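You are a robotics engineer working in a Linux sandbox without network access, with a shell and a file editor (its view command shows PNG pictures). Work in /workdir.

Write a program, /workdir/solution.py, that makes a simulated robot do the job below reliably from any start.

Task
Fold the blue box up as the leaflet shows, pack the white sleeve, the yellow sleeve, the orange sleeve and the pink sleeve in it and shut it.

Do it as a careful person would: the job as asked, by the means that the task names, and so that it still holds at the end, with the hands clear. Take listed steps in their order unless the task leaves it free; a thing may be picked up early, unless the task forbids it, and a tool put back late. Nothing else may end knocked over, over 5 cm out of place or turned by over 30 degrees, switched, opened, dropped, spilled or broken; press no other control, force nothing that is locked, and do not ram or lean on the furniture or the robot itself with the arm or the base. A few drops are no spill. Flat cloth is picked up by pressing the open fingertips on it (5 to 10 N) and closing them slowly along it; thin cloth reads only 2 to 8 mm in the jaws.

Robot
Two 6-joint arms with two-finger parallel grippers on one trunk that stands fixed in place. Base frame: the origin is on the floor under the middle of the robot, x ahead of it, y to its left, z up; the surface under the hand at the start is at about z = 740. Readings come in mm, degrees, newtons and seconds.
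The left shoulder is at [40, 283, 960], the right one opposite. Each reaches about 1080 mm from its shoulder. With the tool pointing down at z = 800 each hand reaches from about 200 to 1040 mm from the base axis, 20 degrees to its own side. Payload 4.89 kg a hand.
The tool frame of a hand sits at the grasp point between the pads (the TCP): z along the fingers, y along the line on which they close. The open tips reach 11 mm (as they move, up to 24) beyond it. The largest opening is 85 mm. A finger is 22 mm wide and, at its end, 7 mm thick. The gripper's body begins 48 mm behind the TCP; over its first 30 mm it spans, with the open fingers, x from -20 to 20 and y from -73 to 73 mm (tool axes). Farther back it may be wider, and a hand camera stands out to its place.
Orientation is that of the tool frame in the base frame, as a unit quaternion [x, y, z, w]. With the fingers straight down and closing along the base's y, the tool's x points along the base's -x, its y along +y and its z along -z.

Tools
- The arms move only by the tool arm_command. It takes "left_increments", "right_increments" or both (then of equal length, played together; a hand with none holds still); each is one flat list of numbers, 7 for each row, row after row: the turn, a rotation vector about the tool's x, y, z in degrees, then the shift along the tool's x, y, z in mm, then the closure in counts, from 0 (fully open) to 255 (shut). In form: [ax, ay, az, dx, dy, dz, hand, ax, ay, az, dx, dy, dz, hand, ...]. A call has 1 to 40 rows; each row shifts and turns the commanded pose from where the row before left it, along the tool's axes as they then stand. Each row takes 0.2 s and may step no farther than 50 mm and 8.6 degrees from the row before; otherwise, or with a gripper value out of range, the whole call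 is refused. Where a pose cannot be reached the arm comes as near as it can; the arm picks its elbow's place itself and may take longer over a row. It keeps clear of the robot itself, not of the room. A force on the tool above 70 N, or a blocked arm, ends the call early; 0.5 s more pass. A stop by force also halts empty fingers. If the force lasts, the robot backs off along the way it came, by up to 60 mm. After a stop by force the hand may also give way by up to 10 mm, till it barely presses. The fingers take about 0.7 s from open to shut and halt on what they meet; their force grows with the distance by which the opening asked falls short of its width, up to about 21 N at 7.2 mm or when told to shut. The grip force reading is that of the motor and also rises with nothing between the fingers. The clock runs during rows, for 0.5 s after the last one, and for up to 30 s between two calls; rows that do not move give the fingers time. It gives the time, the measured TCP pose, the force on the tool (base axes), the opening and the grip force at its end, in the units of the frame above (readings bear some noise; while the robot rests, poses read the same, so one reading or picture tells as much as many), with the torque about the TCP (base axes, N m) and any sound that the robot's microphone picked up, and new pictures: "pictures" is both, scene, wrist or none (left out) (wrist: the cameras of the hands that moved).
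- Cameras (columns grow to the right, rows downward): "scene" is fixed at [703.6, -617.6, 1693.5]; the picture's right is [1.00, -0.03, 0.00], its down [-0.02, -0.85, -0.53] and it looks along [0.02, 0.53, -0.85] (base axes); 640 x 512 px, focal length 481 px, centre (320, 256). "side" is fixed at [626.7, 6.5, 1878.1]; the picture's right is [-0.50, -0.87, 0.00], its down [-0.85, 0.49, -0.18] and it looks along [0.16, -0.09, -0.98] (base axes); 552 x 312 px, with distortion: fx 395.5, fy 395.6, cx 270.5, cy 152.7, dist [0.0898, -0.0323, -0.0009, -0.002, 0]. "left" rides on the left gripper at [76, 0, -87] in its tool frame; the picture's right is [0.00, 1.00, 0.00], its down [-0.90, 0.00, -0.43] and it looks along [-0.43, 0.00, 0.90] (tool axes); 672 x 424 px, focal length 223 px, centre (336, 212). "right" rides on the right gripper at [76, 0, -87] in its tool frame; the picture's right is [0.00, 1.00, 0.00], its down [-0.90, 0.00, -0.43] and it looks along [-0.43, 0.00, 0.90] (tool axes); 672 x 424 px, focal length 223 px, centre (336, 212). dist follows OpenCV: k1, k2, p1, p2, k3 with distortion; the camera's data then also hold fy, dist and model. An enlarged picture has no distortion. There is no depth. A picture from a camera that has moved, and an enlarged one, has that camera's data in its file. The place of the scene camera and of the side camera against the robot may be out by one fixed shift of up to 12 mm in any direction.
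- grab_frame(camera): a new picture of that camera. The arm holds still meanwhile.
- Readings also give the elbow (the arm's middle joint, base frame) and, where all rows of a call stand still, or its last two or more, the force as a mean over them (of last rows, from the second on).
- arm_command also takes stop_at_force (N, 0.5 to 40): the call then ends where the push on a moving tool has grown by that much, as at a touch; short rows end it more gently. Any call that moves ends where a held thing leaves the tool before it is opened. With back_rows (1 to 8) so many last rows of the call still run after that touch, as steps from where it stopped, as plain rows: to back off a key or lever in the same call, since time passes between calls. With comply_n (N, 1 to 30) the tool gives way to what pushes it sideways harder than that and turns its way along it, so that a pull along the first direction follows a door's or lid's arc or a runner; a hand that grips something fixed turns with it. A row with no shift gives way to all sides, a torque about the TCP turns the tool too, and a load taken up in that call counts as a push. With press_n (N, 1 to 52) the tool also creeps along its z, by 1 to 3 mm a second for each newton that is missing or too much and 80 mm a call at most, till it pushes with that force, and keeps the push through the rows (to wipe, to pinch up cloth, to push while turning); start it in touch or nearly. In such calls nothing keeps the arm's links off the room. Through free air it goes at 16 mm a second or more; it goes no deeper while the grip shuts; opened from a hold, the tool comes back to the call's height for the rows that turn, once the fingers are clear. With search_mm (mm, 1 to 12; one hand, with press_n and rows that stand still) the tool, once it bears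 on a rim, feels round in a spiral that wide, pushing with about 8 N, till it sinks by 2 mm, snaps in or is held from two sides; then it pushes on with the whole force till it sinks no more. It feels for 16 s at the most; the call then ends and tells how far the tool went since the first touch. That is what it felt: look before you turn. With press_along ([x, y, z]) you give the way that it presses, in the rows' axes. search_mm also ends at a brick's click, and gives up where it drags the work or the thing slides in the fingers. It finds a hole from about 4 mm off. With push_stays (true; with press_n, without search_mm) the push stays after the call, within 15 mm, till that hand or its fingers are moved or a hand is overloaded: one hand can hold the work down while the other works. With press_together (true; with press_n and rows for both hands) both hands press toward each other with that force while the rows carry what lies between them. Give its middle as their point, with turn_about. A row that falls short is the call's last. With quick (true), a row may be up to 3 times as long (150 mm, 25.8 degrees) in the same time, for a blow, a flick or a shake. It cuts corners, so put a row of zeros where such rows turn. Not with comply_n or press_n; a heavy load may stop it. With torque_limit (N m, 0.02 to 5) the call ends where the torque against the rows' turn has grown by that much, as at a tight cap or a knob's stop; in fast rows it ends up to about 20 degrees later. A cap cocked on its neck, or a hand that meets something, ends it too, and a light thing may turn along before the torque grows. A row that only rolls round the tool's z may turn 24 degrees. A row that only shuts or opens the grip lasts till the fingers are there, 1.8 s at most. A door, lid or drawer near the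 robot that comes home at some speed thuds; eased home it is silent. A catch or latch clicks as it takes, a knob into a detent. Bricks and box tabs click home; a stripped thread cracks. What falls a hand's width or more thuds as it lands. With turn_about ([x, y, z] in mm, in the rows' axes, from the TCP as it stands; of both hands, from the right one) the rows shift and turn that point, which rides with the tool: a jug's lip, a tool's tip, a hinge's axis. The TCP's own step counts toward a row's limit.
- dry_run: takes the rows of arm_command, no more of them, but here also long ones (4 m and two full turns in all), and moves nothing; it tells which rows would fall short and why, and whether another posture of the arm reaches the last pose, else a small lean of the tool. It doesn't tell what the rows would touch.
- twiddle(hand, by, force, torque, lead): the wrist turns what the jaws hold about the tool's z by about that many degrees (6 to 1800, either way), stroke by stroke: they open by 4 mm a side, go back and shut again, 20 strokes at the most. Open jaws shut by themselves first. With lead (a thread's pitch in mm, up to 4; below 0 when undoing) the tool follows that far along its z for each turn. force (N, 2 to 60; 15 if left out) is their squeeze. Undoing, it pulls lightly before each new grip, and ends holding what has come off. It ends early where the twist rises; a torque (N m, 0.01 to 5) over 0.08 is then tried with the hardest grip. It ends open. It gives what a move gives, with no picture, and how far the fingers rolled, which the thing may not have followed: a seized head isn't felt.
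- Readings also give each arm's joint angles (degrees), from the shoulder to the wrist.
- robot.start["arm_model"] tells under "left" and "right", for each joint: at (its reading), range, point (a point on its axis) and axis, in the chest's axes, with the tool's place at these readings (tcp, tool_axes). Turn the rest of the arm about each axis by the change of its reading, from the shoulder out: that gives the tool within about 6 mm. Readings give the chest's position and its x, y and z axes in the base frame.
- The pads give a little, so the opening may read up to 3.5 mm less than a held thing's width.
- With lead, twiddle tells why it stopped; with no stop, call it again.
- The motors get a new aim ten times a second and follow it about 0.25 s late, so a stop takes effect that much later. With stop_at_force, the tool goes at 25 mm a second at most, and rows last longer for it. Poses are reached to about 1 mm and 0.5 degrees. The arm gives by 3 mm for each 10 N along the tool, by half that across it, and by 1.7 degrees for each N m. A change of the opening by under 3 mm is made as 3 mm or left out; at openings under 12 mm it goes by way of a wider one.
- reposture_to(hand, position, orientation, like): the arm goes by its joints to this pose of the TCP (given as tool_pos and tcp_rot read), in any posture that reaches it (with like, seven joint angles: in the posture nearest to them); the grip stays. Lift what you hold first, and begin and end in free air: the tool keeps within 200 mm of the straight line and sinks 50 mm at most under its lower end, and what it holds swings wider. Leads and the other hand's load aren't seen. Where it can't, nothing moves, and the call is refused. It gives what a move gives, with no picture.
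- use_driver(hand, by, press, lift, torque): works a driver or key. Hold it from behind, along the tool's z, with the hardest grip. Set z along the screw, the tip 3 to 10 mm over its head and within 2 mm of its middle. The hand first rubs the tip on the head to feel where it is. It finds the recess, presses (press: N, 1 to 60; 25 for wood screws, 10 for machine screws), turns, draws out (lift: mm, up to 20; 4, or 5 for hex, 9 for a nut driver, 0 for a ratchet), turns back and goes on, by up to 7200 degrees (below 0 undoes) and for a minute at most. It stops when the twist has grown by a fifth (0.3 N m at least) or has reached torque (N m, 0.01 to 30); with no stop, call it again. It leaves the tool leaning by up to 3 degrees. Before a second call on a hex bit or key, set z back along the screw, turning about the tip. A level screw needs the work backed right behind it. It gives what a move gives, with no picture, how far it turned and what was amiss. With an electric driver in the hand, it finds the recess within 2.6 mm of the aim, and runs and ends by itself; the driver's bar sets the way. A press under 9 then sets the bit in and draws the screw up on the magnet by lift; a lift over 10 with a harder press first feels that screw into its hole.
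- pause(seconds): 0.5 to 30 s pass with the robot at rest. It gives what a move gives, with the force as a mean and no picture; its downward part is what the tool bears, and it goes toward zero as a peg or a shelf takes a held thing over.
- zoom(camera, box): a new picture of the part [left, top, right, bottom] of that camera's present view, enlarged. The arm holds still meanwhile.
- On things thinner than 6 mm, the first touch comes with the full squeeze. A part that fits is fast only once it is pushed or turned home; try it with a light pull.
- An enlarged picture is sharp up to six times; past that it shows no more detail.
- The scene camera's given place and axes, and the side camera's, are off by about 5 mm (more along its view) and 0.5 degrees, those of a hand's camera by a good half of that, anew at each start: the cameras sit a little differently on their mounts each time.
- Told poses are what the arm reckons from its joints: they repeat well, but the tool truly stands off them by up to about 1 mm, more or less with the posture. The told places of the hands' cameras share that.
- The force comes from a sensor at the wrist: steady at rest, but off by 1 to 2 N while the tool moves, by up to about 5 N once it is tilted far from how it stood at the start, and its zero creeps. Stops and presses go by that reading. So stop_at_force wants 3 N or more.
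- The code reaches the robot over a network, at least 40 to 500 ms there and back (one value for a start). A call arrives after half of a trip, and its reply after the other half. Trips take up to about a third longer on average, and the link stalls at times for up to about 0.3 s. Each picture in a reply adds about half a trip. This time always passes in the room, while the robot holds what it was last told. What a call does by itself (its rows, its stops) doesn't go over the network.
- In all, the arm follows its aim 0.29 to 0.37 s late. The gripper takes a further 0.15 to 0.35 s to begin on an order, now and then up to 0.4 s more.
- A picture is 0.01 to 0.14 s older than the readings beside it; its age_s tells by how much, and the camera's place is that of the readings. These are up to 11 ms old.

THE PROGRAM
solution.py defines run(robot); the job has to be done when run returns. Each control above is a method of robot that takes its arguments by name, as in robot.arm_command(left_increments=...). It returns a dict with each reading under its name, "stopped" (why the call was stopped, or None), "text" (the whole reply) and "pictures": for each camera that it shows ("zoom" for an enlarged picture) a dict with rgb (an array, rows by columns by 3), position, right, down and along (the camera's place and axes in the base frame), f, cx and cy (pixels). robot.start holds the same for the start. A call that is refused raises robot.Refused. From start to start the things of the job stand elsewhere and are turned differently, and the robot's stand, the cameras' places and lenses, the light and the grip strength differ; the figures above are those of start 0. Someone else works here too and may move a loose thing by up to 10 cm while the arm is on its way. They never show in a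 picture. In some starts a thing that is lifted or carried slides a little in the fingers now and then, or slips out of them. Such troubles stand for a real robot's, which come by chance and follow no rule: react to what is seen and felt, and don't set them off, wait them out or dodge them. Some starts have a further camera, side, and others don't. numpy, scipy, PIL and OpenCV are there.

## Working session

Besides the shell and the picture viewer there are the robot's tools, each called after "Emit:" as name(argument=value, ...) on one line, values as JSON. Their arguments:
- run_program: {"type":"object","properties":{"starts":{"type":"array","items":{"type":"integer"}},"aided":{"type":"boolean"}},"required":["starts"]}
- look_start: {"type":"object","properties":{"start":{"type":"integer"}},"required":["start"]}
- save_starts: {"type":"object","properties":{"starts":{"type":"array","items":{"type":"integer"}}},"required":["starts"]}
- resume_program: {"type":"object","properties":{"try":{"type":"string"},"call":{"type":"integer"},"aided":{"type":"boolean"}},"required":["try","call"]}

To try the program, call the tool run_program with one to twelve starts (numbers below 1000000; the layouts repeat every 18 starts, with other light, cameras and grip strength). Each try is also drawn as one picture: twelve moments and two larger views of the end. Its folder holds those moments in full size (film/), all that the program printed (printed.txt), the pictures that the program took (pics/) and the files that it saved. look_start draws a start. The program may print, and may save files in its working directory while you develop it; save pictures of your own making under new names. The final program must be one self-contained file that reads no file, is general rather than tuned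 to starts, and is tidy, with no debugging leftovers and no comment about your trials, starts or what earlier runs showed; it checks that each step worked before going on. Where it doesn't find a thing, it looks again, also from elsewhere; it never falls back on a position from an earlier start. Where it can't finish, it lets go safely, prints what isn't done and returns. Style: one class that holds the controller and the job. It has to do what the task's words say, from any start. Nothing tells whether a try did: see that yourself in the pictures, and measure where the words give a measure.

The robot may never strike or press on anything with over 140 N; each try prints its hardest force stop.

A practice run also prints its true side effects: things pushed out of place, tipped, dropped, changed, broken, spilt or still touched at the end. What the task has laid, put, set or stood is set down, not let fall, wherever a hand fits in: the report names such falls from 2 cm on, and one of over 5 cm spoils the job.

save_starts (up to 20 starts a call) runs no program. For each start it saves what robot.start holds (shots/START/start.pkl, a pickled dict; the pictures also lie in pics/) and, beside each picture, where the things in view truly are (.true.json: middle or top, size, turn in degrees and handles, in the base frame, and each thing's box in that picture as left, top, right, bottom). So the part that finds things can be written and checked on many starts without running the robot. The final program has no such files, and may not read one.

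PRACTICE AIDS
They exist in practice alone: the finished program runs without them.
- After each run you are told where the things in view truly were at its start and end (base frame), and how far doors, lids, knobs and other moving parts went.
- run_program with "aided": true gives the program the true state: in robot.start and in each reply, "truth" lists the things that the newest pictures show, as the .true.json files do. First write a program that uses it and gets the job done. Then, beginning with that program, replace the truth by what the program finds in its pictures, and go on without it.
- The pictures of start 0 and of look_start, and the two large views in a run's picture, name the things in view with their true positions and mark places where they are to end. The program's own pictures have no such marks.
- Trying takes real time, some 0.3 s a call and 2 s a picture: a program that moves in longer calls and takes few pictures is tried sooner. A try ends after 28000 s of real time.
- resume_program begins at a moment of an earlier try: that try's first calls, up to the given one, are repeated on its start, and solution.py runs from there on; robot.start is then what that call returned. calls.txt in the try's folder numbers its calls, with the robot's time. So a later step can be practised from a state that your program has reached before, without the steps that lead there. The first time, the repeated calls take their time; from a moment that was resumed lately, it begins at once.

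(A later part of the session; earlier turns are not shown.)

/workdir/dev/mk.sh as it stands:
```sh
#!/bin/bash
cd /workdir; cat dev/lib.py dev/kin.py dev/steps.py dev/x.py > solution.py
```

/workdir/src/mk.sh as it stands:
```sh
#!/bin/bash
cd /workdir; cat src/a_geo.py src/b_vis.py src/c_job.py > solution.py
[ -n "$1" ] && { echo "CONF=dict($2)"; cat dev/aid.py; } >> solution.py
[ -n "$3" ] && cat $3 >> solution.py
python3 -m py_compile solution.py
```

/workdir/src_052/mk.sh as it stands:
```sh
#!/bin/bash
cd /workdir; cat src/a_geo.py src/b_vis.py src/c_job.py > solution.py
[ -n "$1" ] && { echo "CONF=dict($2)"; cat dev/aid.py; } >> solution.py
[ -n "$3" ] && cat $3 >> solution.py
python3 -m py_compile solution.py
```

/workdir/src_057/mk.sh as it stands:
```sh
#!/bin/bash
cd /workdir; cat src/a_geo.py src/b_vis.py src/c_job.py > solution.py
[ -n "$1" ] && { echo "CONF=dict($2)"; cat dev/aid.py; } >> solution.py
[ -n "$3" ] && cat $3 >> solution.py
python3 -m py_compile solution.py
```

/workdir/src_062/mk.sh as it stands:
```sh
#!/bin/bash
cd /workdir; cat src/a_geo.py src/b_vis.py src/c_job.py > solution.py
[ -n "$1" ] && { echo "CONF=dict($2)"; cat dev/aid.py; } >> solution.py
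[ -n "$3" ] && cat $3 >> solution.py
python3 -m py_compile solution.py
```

```bash
cd /workdir && src/mk.sh && wc -l solution.py && awk 'length>120{print FILENAME": "FNR": "length}' solution.py; python -m pyflakes solution.py 2>/dev/null; sed -n 1,260p solution.py
```

```text
1512 solution.py
solution.py: 197: 130
solution.py: 1237: 124
solution.py: 1332: 122
"""Fold a mailer box from its flat blank, pack four sleeves in it and shut it.

Lengths are in mm, angles in degrees. All places are given in the bench frame or the box frame.
The bench frame lies on the table top, with u to the robot's right, v ahead and z up. The box
frame lies under the middle of the box's floor, with v toward the lid. The box is worked with
its front toward the robot, so one sign names both a side of the box and the hand that serves it.
"""
import re
from contextlib import suppress
from types import SimpleNamespace

import cv2
import numpy as np
from scipy.optimize import least_squares, linear_sum_assignment
from scipy.spatial.transform import Rotation

LEFT, RIGHT = -1, 1
HANDS = {LEFT: "left", RIGHT: "right"}
UP = np.array([0.0, 0.0, 1.0])
NEAR = (0, -1, 0)


# ------------------------------------------------------------------ poses

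def vec(*values):
    return np.array(values, float)


def unit(v):
    return np.asarray(v, float) / np.linalg.norm(v)


def frame(axes=np.eye(3), origin=(0, 0, 0)):
    pose = np.eye(4)
    pose[:3, :3], pose[:3, 3] = axes, origin
    return pose


def rotation(rotvec):
    return Rotation.from_rotvec(np.radians(rotvec)).as_matrix()


def rotvec(axes):
    return np.degrees(Rotation.from_matrix(axes).as_rotvec())


def planar(u, v, yaw, z=0):
    return frame(rotation((0, 0, yaw)), (u, v, z))


def yaw_of(pose):
    return np.degrees(np.arctan2(pose[1, 0], pose[0, 0]))


def apply(pose, points):
    return np.asarray(points, float) @ pose[:3, :3].T + pose[:3, 3]


def moved(pose, u=0, v=0, z=0):
    return frame(pose[:3, :3], pose[:3, 3] + (u, v, z))


def between(a, b, share):
    turn = rotation(share * rotvec(a[:3, :3].T @ b[:3, :3]))
    return frame(a[:3, :3] @ turn, a[:3, 3] + share * (b[:3, 3] - a[:3, 3]))


def apart(a, b):
    """Distance and angle between two poses."""
    return np.linalg.norm(a[:3, 3] - b[:3, 3]), np.linalg.norm(rotvec(a[:3, :3].T @ b[:3, :3]))


def span(first, last, step=7):
    return np.linspace(first, last, int(np.ceil(abs(last - first) / step)) + 1)


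BENCH = planar(0, 0, -90, 740)


# ------------------------------------------------------------------ the gripper

FULL_OPENING = 85.2


def aim(fingers, camera):
    """Tool axes with the fingers along one direction and the camera toward another."""
    z = unit(fingers)
    x = unit(camera - z * (z @ camera))
    return np.column_stack([x, np.cross(z, x), z])


def lean(du=0, dv=0, camera=NEAR):
    """Tool axes pointing down, with the wrist leaning toward (du, dv)."""
    return aim((-du, -dv, -1), camera)


def reach(opening):
    """How far the fingertips stand beyond the TCP."""
    return np.sqrt(57.5 ** 2 - (opening / 2 - 5.7) ** 2) - 33


def tips_at(point, axes, opening=0):
    return frame(axes, point - axes[:, 2] * reach(opening))


def vantage(eye, target):
    """The tool pose whose camera stands at eye and sees the target clear of the fingers."""
    sight = unit(vec(*target) - eye)
    ahead = unit(sight * (1, 1, 0))
    tilt = np.arccos(-sight[2]) - np.radians(12)
    axes = aim(ahead * np.sin(tilt) - UP * np.cos(tilt), -ahead)
    return frame(axes, eye - axes @ (76, 0, -87))


# ------------------------------------------------------------------ the box and the sleeves

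CARD = 1.5
SLEEVE = vec(132, 44, 44)


def blank():
    """Each panel's parent, a point on its crease, its way out from there, and its outline."""
    def strip(u, v0, v1):
        return [(-u, v0), (u, v0), (u, v1), (-u, v1)]

    flap = [(101, 294.9), (101, 330), (98, 341), (90, 349), (79, 352)]
    notch = [(15, -140.5), (10, -132), (0, -128.5), (-10, -132), (-15, -140.5)]
    ear = [(111, 81), (182, 81), (185, 84), (185, 123), (160, 135.5), (111, 139.5)]
    wing = [(105, 291), (159, 272), (159, 208), (147, 182), (133, 160), (120, 147), (105, 142)]
    panels = {
        "floor": (None, None, None, strip(113.2, -78.3, 78.3)),
        "front": ("floor", (0, -78.3), (0, -1),
                  [(-111, -78.3), (111, -78.3), (111, -140.5), *notch, (-111, -140.5)]),
        "back": ("floor", (0, 78.3), (0, 1), strip(111, 78.3, 140.5)),
        "lid": ("back", (0, 140.5), (0, 1), strip(105, 140.5, 294.9)),
        "flap": ("lid", (0, 294.9), (0, 1), flap + [(-u, v) for u, v in flap[::-1]]),
    }
    for side in HANDS:
        for name, parent, crease, outline in (
                ("front ear", "front", 111, [(u, -v) for u, v in ear]),
                ("back ear", "back", 111, ear),
                ("outer", "floor", 113.2, [(113.2, -78.5), (175.2, -78.5), (175.2, 78.5), (113.2, 78.5)]),
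                ("top", ("outer", side), 175.2, [(175.2, -78), (180.1, -78), (180.1, 78), (175.2, 78)]),
                ("inner", ("top", side), 180.1, [(180.1, -76), (240.5, -73.5), (240.5, 73.5), (180.1, 76)]),
                ("wing", "lid", 105, wing)):
            panels[name, side] = (parent, (side * crease, 0), (side, 0), [(side * u, v) for u, v in outline])
    return panels


PANELS = blank()


def fold(angles):
    """Where each panel of the flat blank gets to, in the box frame, with its creases so bent."""
    poses = {}
    for name, (parent, crease, way, _) in PANELS.items():
        if parent is None:
            poses[name] = frame(origin=(0, 0, CARD / 2))
        else:
            axes = rotation(angles.get(name, 0) * vec(way[1], -way[0], 0))
            poses[name] = poses[parent] @ frame(axes, vec(*crease, 0) - axes @ vec(*crease, 0))
    return poses


def poke(panel, spot, angles, axes, depth=0, gap=0, face=-1):
    """The pose in which shut fingers touch a spot of a panel's outer (-1) or inner (1) face.

    With depth, the tips go on past the spot, so that the panel rides on the fingers' flank.
    """
    pose = fold(angles)[panel]
    point, normal, wrist = apply(pose, (*spot, 0)), face * pose[:3, 2], -axes[:, 2]
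    if depth:
        point = point - depth * unit(wrist - normal * max(0, wrist @ normal))
    half_width = 11 * abs(axes[:, 0] @ normal) + 7 * abs(axes[:, 1] @ normal)
    return tips_at(point + normal * (CARD / 2 + gap + half_width), axes)


def outline(panel):
    return np.array([(u, v, 0) for u, v in PANELS[panel][3]], float)


def rectangle(pose, length, width):
    return apply(pose, np.array([(-1, -1, 0), (1, -1, 0), (1, 1, 0), (-1, 1, 0)]) * (length / 2, width / 2, 0))


# ------------------------------------------------------------------ pictures

BLUE = np.float32([-1, 0.5, 0.5])


def make_view(hand, picture, mount):
    """A hand camera's picture as log colours and blueness, with the camera's pose."""
    axes = Rotation.from_matrix(np.column_stack([picture[k] for k in ("right", "down", "along")]))
    rgb = cv2.GaussianBlur(np.asarray(picture["rgb"], np.float32), (0, 0), 0.6)
    colour, value = np.log(rgb + 6), rgb.max(axis=2)
    return SimpleNamespace(
        hand=hand, colour=colour, red=colour[..., 0].copy(), blueness=colour @ BLUE, dark=value < 0.27 * np.percentile(value, 75),
        pose=np.linalg.inv(BENCH) @ frame(axes.as_matrix(), picture["position"]) @ mount,
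        f=picture["f"], centre=vec(picture["cx"], picture["cy"]) - 0.5, card=None, table=None)


def project(view, points, pose=None):
    pose = view.pose if pose is None else pose
    local = (points - pose[:3, 3]) @ pose[:3, :3]
    return view.f * local[..., :2] / np.maximum(local[..., 2:], 1) + view.centre


def sample(image, pixels):
    """The image's values at these pixels, NaN beyond its border."""
    flat = np.clip(pixels, -9, 9999).reshape(-1, 2).astype(np.float32)
    grid = np.pad(flat, ((0, 512 - len(flat) % 512), (0, 0))).reshape(-1, 512, 2)
    values = cv2.remap(image, grid, None, cv2.INTER_LINEAR, borderValue=(np.nan,) * 4)
    return values.reshape(-1, *image.shape[2:])[:len(flat)].reshape(pixels.shape[:-1] + image.shape[2:])


def mean(values, axis=None, default=np.nan):
    """The mean of those values that are known."""
    count = np.isfinite(values).sum(axis)
    return np.where(count > 0, np.nansum(values, axis) / np.maximum(count, 1), default)


def lattice(*axes):
    return np.stack(np.meshgrid(*axes, indexing="ij"), axis=-1)


CELL = 4
MAP = lattice(np.arange(-760, 760, CELL), np.arange(340, 1100, CELL), [0.0])[:, :, 0]


def learn_colours(views):
    """The log colours of the table and of the card, which fill most of the bench's middle."""
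    middle = MAP[(np.abs(MAP[..., 0]) < 450) & (np.abs(MAP[..., 1] - 730) < 190)]
    colours = np.vstack([sample(np.where(view.dark[..., None], np.float32("nan"), view.colour), project(view, middle))
                         for view in views])
    colours = colours[np.isfinite(colours[:, 0])]
    card = colours @ BLUE > np.mean(np.percentile(colours @ BLUE, [10, 97]))
    return np.median(colours[~card], axis=0), np.median(colours[card], axis=0)


def mark_card(view, table, card):
    """Adds the map that is 1 on the card and -1 off it. All maps become NaN on the black grippers."""
    low, high = table @ BLUE, card @ BLUE
    share = np.float32((view.blueness - low) / (high - low))
    view.table, view.card = table, np.clip((share - 0.66) / 0.12, -1, 1)
    black = np.uint8(view.dark & (cv2.blur(share, (5, 5)) < 0.72))
    black = cv2.dilate(cv2.erode(black, np.ones((7, 7), np.uint8)), np.ones((13, 13), np.uint8)) > 0
    for image in (view.colour, view.blueness, view.card):
        image[black] = np.nan


def climb(score, pose, grids, axes=(0, 1, 5)):
    """The best pose near the given one, over ever finer grids of (range, step) for each axis.

    Axes 0 to 2 are shifts along the pose's own axes, 3 to 5 are turns about them.
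    """
    for grid in grids:
        offsets = lattice(*[np.arange(-extent, extent + step / 2, step) for extent, step in grid])
        twists = np.zeros((offsets[..., 0].size, 6))
        twists[:, axes] = offsets.reshape(len(twists), -1)
        changes = np.tile(np.eye(4), (len(twists), 1, 1))
```

```bash
cd /workdir && sed -n 260,700p solution.py
```

```text
        changes = np.tile(np.eye(4), (len(twists), 1, 1))
        changes[:, :3, :3], changes[:, :3, 3] = rotation(twists[:, 3:]), twists[:, :3]
        poses = pose @ changes
        scores = np.concatenate([score(poses[i:i + 2000]) for i in range(0, len(poses), 2000)])
        pose = poses[np.argmax(scores)]
    return pose, scores.max()


def place(poses, points):
    """The points as they lie in each of many poses."""
    return np.einsum("nij,...j->n...i", poses[:, :3, :3], points) + poses[:, :3, 3].reshape(
        -1, *[1] * (points.ndim - 1), 3)


# ------------------------------------------------------------------ finding the box

def silhouette(view, box, panels):
    mask = np.zeros(view.card.shape, np.uint8)
    for name, pose in panels.items():
        pixels = np.clip(project(view, apply(box @ pose, outline(name))), -9999, 9999)
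        cv2.fillPoly(mask, [np.round(pixels * 16).astype(np.int32)], 1, shift=4)
    return mask


def overlap(views, box, angles):
    """How well the box's silhouette covers the card in the pictures."""
    panels = fold(angles)
    return sum(np.nansum(view.card[silhouette(view, box, panels) > 0]) for view in views)


def scan_creases(views, box, angles, scans):
    """The angles, with each crease of scans set within its range to where it covers the card best."""
    angles = dict(angles)
    for name, (low, high) in list(scans.items()) * min(len(scans), 2):
        values = span(low, high, 4)
        cover = np.array([overlap(views, box, {**angles, name: value}) for value in values])
        likely = values[cover >= cover.max() - 40 - 0.04 * np.ptp(cover)]
        angles[name] = likely[np.argmin(np.abs(likely - angles.get(name, 0)))]
    return angles


def search_box(views, box, angles, extent, turn):
    """The box's rough pose, within this distance and angle of the given one."""
    spots = lattice(np.arange(-234, 240, 26.0), np.arange(-130, 352, 26.0), [0.0]).reshape(-1, 3)
    points = np.vstack([
        apply(pose, spots[[cv2.pointPolygonTest(np.float32(PANELS[name][3]), tuple(spot[:2]), False) > 0
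                           for spot in spots]])
        for name, pose in fold(angles).items()])

    def score(poses):
        return sum(np.nansum(sample(view.card, project(view, place(poses, points))), axis=1) for view in views)

    return climb(score, box, [((extent, 30), (extent, 30), (turn, 10)),
                              ((30, 10), (30, 10), (12, 3)), ((9, 3), (9, 3), (3, 1))])[0]


def rim(name):
    """Points along a panel's outline, and the outward direction at each."""
    corners = outline(name)
    turning = np.sign(cv2.contourArea(np.float32(corners[:, :2]), oriented=True))
    points, normals = [], []
    for a, b in zip(corners, np.roll(corners, -1, axis=0)):
        count = int(np.linalg.norm(b - a) / 7)
        points += [a + (b - a) * (i + 0.5) / count for i in range(count)]
        normals += [turning * np.cross(unit(b - a), UP)] * count
    return np.array(points), np.array(normals)


RIMS = {name: rim(name) for name in PANELS}


def match_outline(view, box, angles, search):
    """Pairs the box's silhouette with the nearest borders of the card in a picture.

    Gives, for each panel, its points, the pixels found and the directions of search; and how
    many points of the silhouette are in sight.
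    """
    panels = fold(angles)
    mask = silhouette(view, box, panels).astype(np.float32)
    steps = np.arange(-search - 2, search + 2.1, 0.5)
    matches, in_sight = {}, 0
    for name, (points, normals) in RIMS.items():
        pose = box @ panels[name]
        points = points + UP * CARD / 2 * np.sign((view.pose[:3, 3] - pose[:3, 3]) @ pose[:3, 2])
        pixels = project(view, apply(pose, points))
        along = project(view, apply(pose, points + np.cross(normals, UP))) - pixels
        out = along[:, ::-1] * (1, -1) / (np.linalg.norm(along, axis=1, keepdims=True) + 1e-9)
        out *= np.sign(np.sum((project(view, apply(pose, points + normals)) - pixels) * out, axis=1))[:, None]
        free = (sample(mask, pixels + 3 * out) == 0) & (sample(mask, pixels + 5 * out) == 0)
        free &= np.isfinite(sample(view.card, pixels + 3 * out) + sample(view.card, pixels - 3 * out))
        if not free.any():
            continue
        points, pixels, out = points[free], pixels[free], out[free]
        lines = pixels[:, None] + steps[:, None] * out[:, None]
        card, blueness = sample(view.card, lines), sample(view.blueness, lines)
        border = (card[:, :-8] > 0) & (card[:, 8:] < 0)
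        drop = np.where(border, blueness[:, :-8] - blueness[:, 8:], 0)
        best = np.argmax(drop * (1 - 0.4 * np.abs(steps[4:-4]) / search), axis=1)
        rows, window = np.arange(len(best))[:, None], best[:, None] + np.arange(9)
        profile = blueness[rows, window]
        share = (profile - profile[:, -1:]) / np.maximum(profile[:, :1] - profile[:, -1:], 1e-3)
        offset = steps[best] + 0.5 * (np.clip(share, 0, 1).sum(axis=1) - 0.5)
        found = (drop.max(axis=1) > 0) & np.isfinite(offset)
        matches[name] = points[found], (pixels + offset[:, None] * out)[found], out[found]
        in_sight += len(points)
    return matches, in_sight


def fit_box(views, box, angles, leeway, calibrate=False):
    """Fits the box's pose, the angles named in leeway and, if asked, the cameras' mounts.

    Gives the pose, the angles, each camera's correction and the share of the outline that fits.
    """
    names = list(leeway)
    hands = sorted({view.hand for view in views}) if calibrate else []
    scale = vec(20, 20, 8, *leeway.values(), *[0.3, 0.3, 0.3, 3, 3, 3] * len(hands), 0.5)

    def unpack(x):
        x = x * scale
        mounts = x[3 + len(names):-1].reshape(-1, 6)
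        return (box @ planar(*x[:3]), {**angles, **{n: angles.get(n, 0) + d for n, d in zip(names, x[3:])}},
                {hand: frame(rotation(m[:3]), m[3:]) for hand, m in zip(hands, mounts)}, x[-1])

    def misfit(x):
        pose, bent, mounts, swell = unpack(x)
        panels = fold(bent)
        errors = [np.zeros(0)]
        for view, (matches, _) in zip(views, pairs):
            camera = view.pose @ mounts.get(view.hand, np.eye(4))
            errors += [np.sum((project(view, apply(pose @ panels[name], points), camera) - pixels) * out, axis=1)
                       + swell for name, (points, pixels, out) in matches.items()]
        return np.concatenate(errors)

    def residuals(x):
        errors = misfit(x) / (search / 4)
        return np.r_[0.25 * search * np.sign(errors) * np.sqrt(np.log1p(errors ** 2)), x]

    x = np.zeros(len(scale))
    for search in (12, 8, 5, 3):
        pose, bent, mounts, _ = unpack(x)
        pairs = [match_outline(SimpleNamespace(**{**vars(view), "pose": view.pose @ mounts.get(view.hand, np.eye(4))}),
                               pose, bent, search) for view in views]
        x = least_squares(residuals, x, max_nfev=12, x_scale=1.0, diff_step=None).x
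    share = np.sum(np.abs(misfit(x)) < 1.5) / max(40, sum(count for _, count in pairs))
    return (*unpack(x)[:3], share)


# ------------------------------------------------------------------ finding the table and the sleeves

CHROMA = np.float32([[1, 0], [-1, -1], [0, 1]])
TINTS = {"white": (-0.25, 0.35), "yellow": (-0.2, -0.5), "orange": (0.3, -0.4), "pink": (0.1, 0.65)}


def find_table(views):
    """The table's front edge (v) and its left and right edges (u)."""
    def edge(lines, across):
        drops = []
        for view in views:
            colour = sample(view.colour, project(view, lines))
            off = np.linalg.norm((colour - view.table) @ CHROMA, axis=-1)
            off[sample(view.card, project(view, lines)) > -1] = np.nan
            off[(lines[..., across] - view.pose[across, 3]) * (lines[-1, 0, across] - lines[0, 0, across]) < 0] = np.nan
            drops.append(np.minimum(off[6:], 0.5) - np.minimum(off[:-6], 0.5))
        drops = np.hstack(drops)
        drops = np.nansum(drops, axis=1) / (np.isfinite(drops).sum(axis=1) + 10)
        peak = np.argmax(drops)
        weights = np.maximum(drops - drops[peak] / 2, 0) * (np.abs(np.arange(len(drops)) - peak) < 8)
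        return weights @ lines[3:-3, 0, across] / weights.sum() if drops[peak] > 0.1 else lines[-1, 0, across]

    front = edge(lattice(np.arange(-480, 481, 8.0), np.arange(640, 320, -1.0), [0.0])[:, :, 0].swapaxes(0, 1), 1)
    return [front] + [
        edge(lattice(side * np.arange(400, 700, 1.0), front + np.arange(20, 450, 6.0), [0.0])[:, :, 0], 0)
        for side in HANDS]


def strangeness(view):
    """0 where a picture shows card or table, which shadows tint a little; up to 1 where it shows something else."""
    change = view.colour - view.table
    light = change.mean(axis=-1)
    tint = np.linalg.norm(change @ CHROMA, axis=-1) + 0.3 * np.clip(light, -1.2, 0)
    return np.float32(np.clip(np.maximum((tint - 0.08) / 0.14, (light - 0.25) / 0.2), 0, 1) * (view.card < 0))


def sleeve_edges():
    """A sleeve's edges in stretches: their points, and the normals of the faces that meet there."""
    stretches, faces = [], []
    for axis, pieces in ((0, 4), (1, 1), (2, 1)):
        others = np.delete(np.eye(3), axis, axis=0)
        for signs in ((-1, -1), (-1, 1), (1, -1), (1, 1)):
            for share in np.linspace(-0.46, 0.46, 7 * pieces).reshape(pieces, 7):
                stretches.append((share[:, None] * np.eye(3)[axis] + signs @ others / 2) * SLEEVE)
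                faces.append(others * np.array(signs)[:, None])
    return np.array(stretches), np.array(faces)


EDGES, EDGE_FACES = sleeve_edges()
TOP_EDGES = EDGES[EDGE_FACES[:, 1, 2] > 0]
TOP_FACE = lattice(np.arange(-42, 61, 2.0), np.arange(-16, 17, 2.0), [22.0]).reshape(-1, 3)


def edge_score(views, pose, width, edges=None):
    """A score for poses near this one: how clearly the colour steps across these edges, or all in sight."""
    plans = []
    for view in views:
        sight = apply(np.linalg.inv(pose), view.pose[:3, 3]) - EDGES[:, 3]
        facing = np.einsum("efi,ei->ef", EDGE_FACES, sight) / np.linalg.norm(sight, axis=1)[:, None]
        points = EDGES[facing.max(axis=1) > 0.12] if edges is None else edges
        pixels = project(view, apply(pose, points))
        along = pixels[:, -1] - pixels[:, 0]
        across = along[:, ::-1] * (1, -1) / (np.linalg.norm(along, axis=1, keepdims=True) + 1e-9)
        image = cv2.GaussianBlur(view.colour, (0, 0), width / 2)
        plans.append((view, image, points, across[:, None] * width))

    def score(poses):
        strengths = []
        for view, image, points, across in plans:
            pixels = project(view, place(poses, points))
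            step = mean(sample(image, pixels + across) - sample(image, pixels - across), axis=2)
            size = np.hypot(np.linalg.norm(step @ CHROMA, axis=-1), 0.4 * step.mean(axis=-1))
            strengths.append(size / (size + 0.25))
        strengths = np.hstack(strengths)
        return np.nansum(strengths, axis=1) / (np.isfinite(strengths).sum(axis=1) + 3)
    return score


def fit_sleeve(views, pose, extent=12, edges=None):
    """A lying sleeve's exact pose and how clearly it shows."""
    pose, _ = climb(edge_score(views, pose, 3, edges), pose, [((extent, 3), (extent, 3), (12, 3))])
    return climb(edge_score(views, pose, 1.3, edges), pose,
                 [((3, 1), (3, 1), (3, 1)), ((0.8, 0.4), (0.8, 0.4), (0.8, 0.4))])


def lettering(view, pose):
    """A picture in which the dark print of a sleeve about this far away stands out, whatever the light."""
    millimetre = view.f / apply(np.linalg.inv(view.pose), pose[:3, 3])[2]
    return cv2.GaussianBlur(view.red, (0, 0), 1.2 * millimetre) - cv2.GaussianBlur(view.red, (0, 0), 3 * millimetre)


def print_on(view, pose):
    return sample(lettering(view, pose), project(view, apply(pose, TOP_FACE)))


def print_score(view, pose, pattern):
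    """A score for poses near this one: how like the pattern the print on the sleeve's top looks."""
    image = lettering(view, pose)

    def score(poses):
        seen = sample(image, project(view, place(poses, TOP_FACE)))
        use = np.isfinite(seen + pattern)
        a, b = np.where(use, seen, 0), np.where(use, pattern, 0)
        energy = np.maximum(np.sum(b * b, axis=1), 0.5 * np.nansum(pattern ** 2))
        return np.sum(a * b, axis=1) / np.sqrt(np.sum(a * a, axis=1) * energy + 1e-6)
    return score


def fit_held_sleeve(view, pose, pattern):
    """Finds the print of a held sleeve, which may have slid or tipped; gives its pose and the likeness."""
    score = print_score(view, pose, pattern)
    level = climb(score, pose, [((8, 2), (2, 2), (28, 2)), ((2, 0.5), (2, 0.5), (2, 0.5))], (0, 1, 2))
    if level[1] > 0.8:
        return level
    tipped = climb(score, pose, [((40, 2), (2, 2), (24, 2), (16, 4)), ((4, 1), (1, 1), (3, 1), (4, 1))], (0, 1, 2, 4))
    return tipped if tipped[1] > level[1] + 0.08 else level


def tint_of(views, pose):
    """A sleeve's colour against the table's, from the faces in sight."""
    inside = apply(pose, lattice(np.linspace(-55, 55, 12), np.linspace(-17, 17, 5), [-17, 0, 17]).reshape(-1, 3))
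    tints = np.vstack([(sample(view.colour, project(view, inside)) - view.table) @ CHROMA for view in views])
    return np.nanmedian(tints, axis=0) if np.isfinite(tints).any() else np.zeros(2)


def tint_error(name, tint):
    return np.linalg.norm(np.clip(tint, -0.6, 0.7) - TINTS[name])


def find_sleeves(views, region, most):
    """The poses and tints of the sleeves whose middles lie in a region of the map, best first."""
    slices = np.array([sample(strange, project(view, MAP + UP * z))
                       for view in views for strange in [strangeness(view)] for z in (3, 41)])
    solid = np.float32(mean(slices, axis=0, default=0) ** 2)
    offsets = lattice(*[np.arange(-22, 23) * CELL] * 2, [0.0])[:, :, 0]
    yaws = np.arange(0, 180, 10)
    fits = []
    for yaw in yaws:
        beyond = (np.abs(apply(planar(0, 0, -yaw), offsets)) - SLEEVE / 2)[..., :2].max(axis=-1)
        inner, ring = beyond < 0, (beyond > 4) & (beyond < 18)
        fits.append(cv2.filter2D(solid, -1, inner / inner.sum() - ring / ring.sum()))
    fit, turn = np.max(fits, axis=0) * region, np.argmax(fits, axis=0)
    found = []
    for _ in range(most + 3):
        cell = np.unravel_index(np.argmax(fit), fit.shape)
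        if fit[cell] < 0.2:
            break
        pose, clarity = fit_sleeve(views, planar(*MAP[cell][:2], yaws[turn[cell]], SLEEVE[2] / 2))
        if clarity > 0.3 and all(apart(pose, other)[0] > 40 for _, other in found):
            found.append((clarity + fit[cell], pose))
        fit[np.linalg.norm(MAP - MAP[cell], axis=-1) < 15] = 0
        fit[(np.abs(apply(np.linalg.inv(pose), MAP))[..., :2] < SLEEVE[:2] / 2 + 18).all(axis=-1)] = 0
    return [(pose, tint_of(views, pose)) for _, pose in sorted(found, key=lambda f: -f[0])[:most]]


def distance_map(polygons):
    """How far each cell of the map is from the nearest of these polygons."""
    free = np.ones(MAP.shape[:2], np.uint8)
    for polygon in polygons:
        cv2.fillPoly(free, [np.round(map_pixels(polygon)).astype(np.int32)], 0)
    return np.minimum(cv2.distanceTransform(free, cv2.DIST_L2, 5), len(free)) * CELL


def map_pixels(points):
    return (points - MAP[0, 0])[..., 1::-1] / CELL


def room(distances, poses):
    """The least distance on that map from a sleeve in each of these poses."""
    footprint = lattice(np.linspace(-0.5, 0.5, 9), [-0.5, 0, 0.5], [0.0]).reshape(-1, 3) * SLEEVE
    return np.nan_to_num(sample(distances, map_pixels(place(poses, footprint)))).min(axis=1)


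# ------------------------------------------------------------------ the job

OVERHANG = 38
PACKING_PLACE = planar(0, 620, 0)
WORK_ZONE = np.array([(-345, -200, 0), (345, -200, 0), (335, 40, 0), (305, 150, 0), (220, 180, 0), (220, 370, 0),
                      (-220, 370, 0), (-220, 180, 0), (-305, 150, 0), (-335, 40, 0)], float)
SLOTS = {"white": -5, "yellow": -65, "orange": 54, "pink": 67.5}
SURVEY = [((200, 570, 380), (200, 650, 0)), ((300, 690, 420), (80, 690, 0)), ((500, 700, 430), (410, 700, 0))]
WORLD = np.eye(4)


class BoxPacker:
    def __init__(self, robot):
        self.robot = robot
        self.reply = self.pose = None
        self.settled = True
        self.clicks = 0
        self.read(robot.start)
        self.aimed = dict(self.pose)
        self.opening = {side: self.width(side) for side in HANDS}
        self.mount = {side: np.eye(4) for side in HANDS}
        self.colours = {}
        self.box = WORLD
        self.angles = {}
        self.doubts = {}
        self.locked = False
        self.edge = self.table = None
        self.sleeves = {}
        self.packed = {}
        self.holder = None
        self.load = None

    # -------------------------------------------------------------- the arms

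    def read(self, reply):
        self.reply = reply
        self.clicks += sum(sounds.count("click") for sounds in re.findall("heard:.*", reply["text"]))
        self.pose = {
            side: np.linalg.inv(BENCH) @ frame(Rotation.from_quat(reply[hand + "_tcp_rot"]).as_matrix(),
                                               reply[hand + "_tool_pos"])
            for side, hand in HANDS.items()}

    def width(self, side):
        return self.reply[HANDS[side] + "_grip_width"]

    def support(self, side):
        """The force that pushes a tool upward."""
        return self.reply[HANDS[side] + "_contact_force"][2]

    def here(self, side, base=None):
        return np.linalg.inv(self.box if base is None else base) @ self.aimed[side]

    def tips(self, side):
        """Where the fingertips are, in the box frame."""
        return apply(np.linalg.inv(self.box) @ self.pose[side], (0, 0, reach(self.width(side))))

    def settle(self, side):
        """Waits till a hand in free air is at rest, and takes its aim from where it stands."""
        if not self.settled:
            self.read(self.robot.pause(seconds=0.5))
            self.settled = True
        shift, turn = apart(self.aimed[side], self.pose[side])
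        if shift > 1.2 or turn > 0.6:
            self.aimed[side] = self.pose[side]

    def move(self, paths, opening=None, base=None, step=30, turn=7, wait=0, **options):
        """Takes the hands together along their paths; false if a touch ended that early.

        A path is a list of poses or of (pose, opening), in the box frame unless base says otherwise.
        """
        base = self.box if base is None else base
        goals = {}
        for side, path in paths.items():
            width = self.opening[side] if opening is None else opening
            path = [p if isinstance(p, tuple) else (p, width) for p in (path if isinstance(path, list) else [path])]
            goals[side] = [(base @ pose, width) for pose, width in path]
        rows, last = [], self.aimed
        for i in range(max(map(len, goals.values()))):
            goal = {side: path[min(i, len(path) - 1)] for side, path in goals.items()}
            gaps = np.array([apart(last[side], goal[side][0]) for side in goal])
            count = max(1, int(np.ceil((gaps / (step, turn)).max() - 1e-6)))
            rows += [{side: (between(last[side], pose, k / count), width) for side, (pose, width) in goal.items()}
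                     for k in range(1, count + 1)]
            last = {side: pose for side, (pose, _) in goal.items()}
        return self.play(rows + rows[-1:] * wait, options)

    def play(self, rows, options):
        while rows:
            batch, increments = rows[:40], {}
            for side in batch[0]:
                numbers = []
                for pose, width in (row[side] for row in batch):
                    change = np.linalg.inv(self.aimed[side]) @ pose
                    closure = np.clip(round(255 * (1 - width / FULL_OPENING)), 0, 255)
                    numbers += [*rotvec(change[:3, :3]), *change[:3, 3], closure]
                    self.aimed[side], self.opening[side] = pose, width
                increments[HANDS[side] + "_increments"] = [float(n) for n in numbers]
            self.read(self.robot.arm_command(**increments, **options))
            self.settled = False
            stopped, text = self.reply["stopped"], self.reply["text"]
            if stopped or "out of reach" in text:
                self.aimed.update({side: self.pose[side] for side in batch[0]})
            if not stopped:
                rows = rows[40:]
            elif "left the tool" in stopped and not self.load:
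                row = re.search(r"row (\d+)", text)
                rest = rows[max(0, int(row.group(1)) - 1) if row else 0:]
                return self.move({side: [row[side] for row in rest] for side in batch[0]},
                                 base=WORLD, step=45, turn=8, **options)
            elif "stop_at_force" in options and "as much as was asked" in text:
                return False
            else:
                raise RuntimeError("a move was stopped: " + stopped)
        return True

    def go(self, side, path, opening=None, **options):
        return self.move({side: path}, opening, **options)

    def both(self, path, opening=None, **options):
        return self.move({side: path(side) for side in HANDS}, opening, **options)
```

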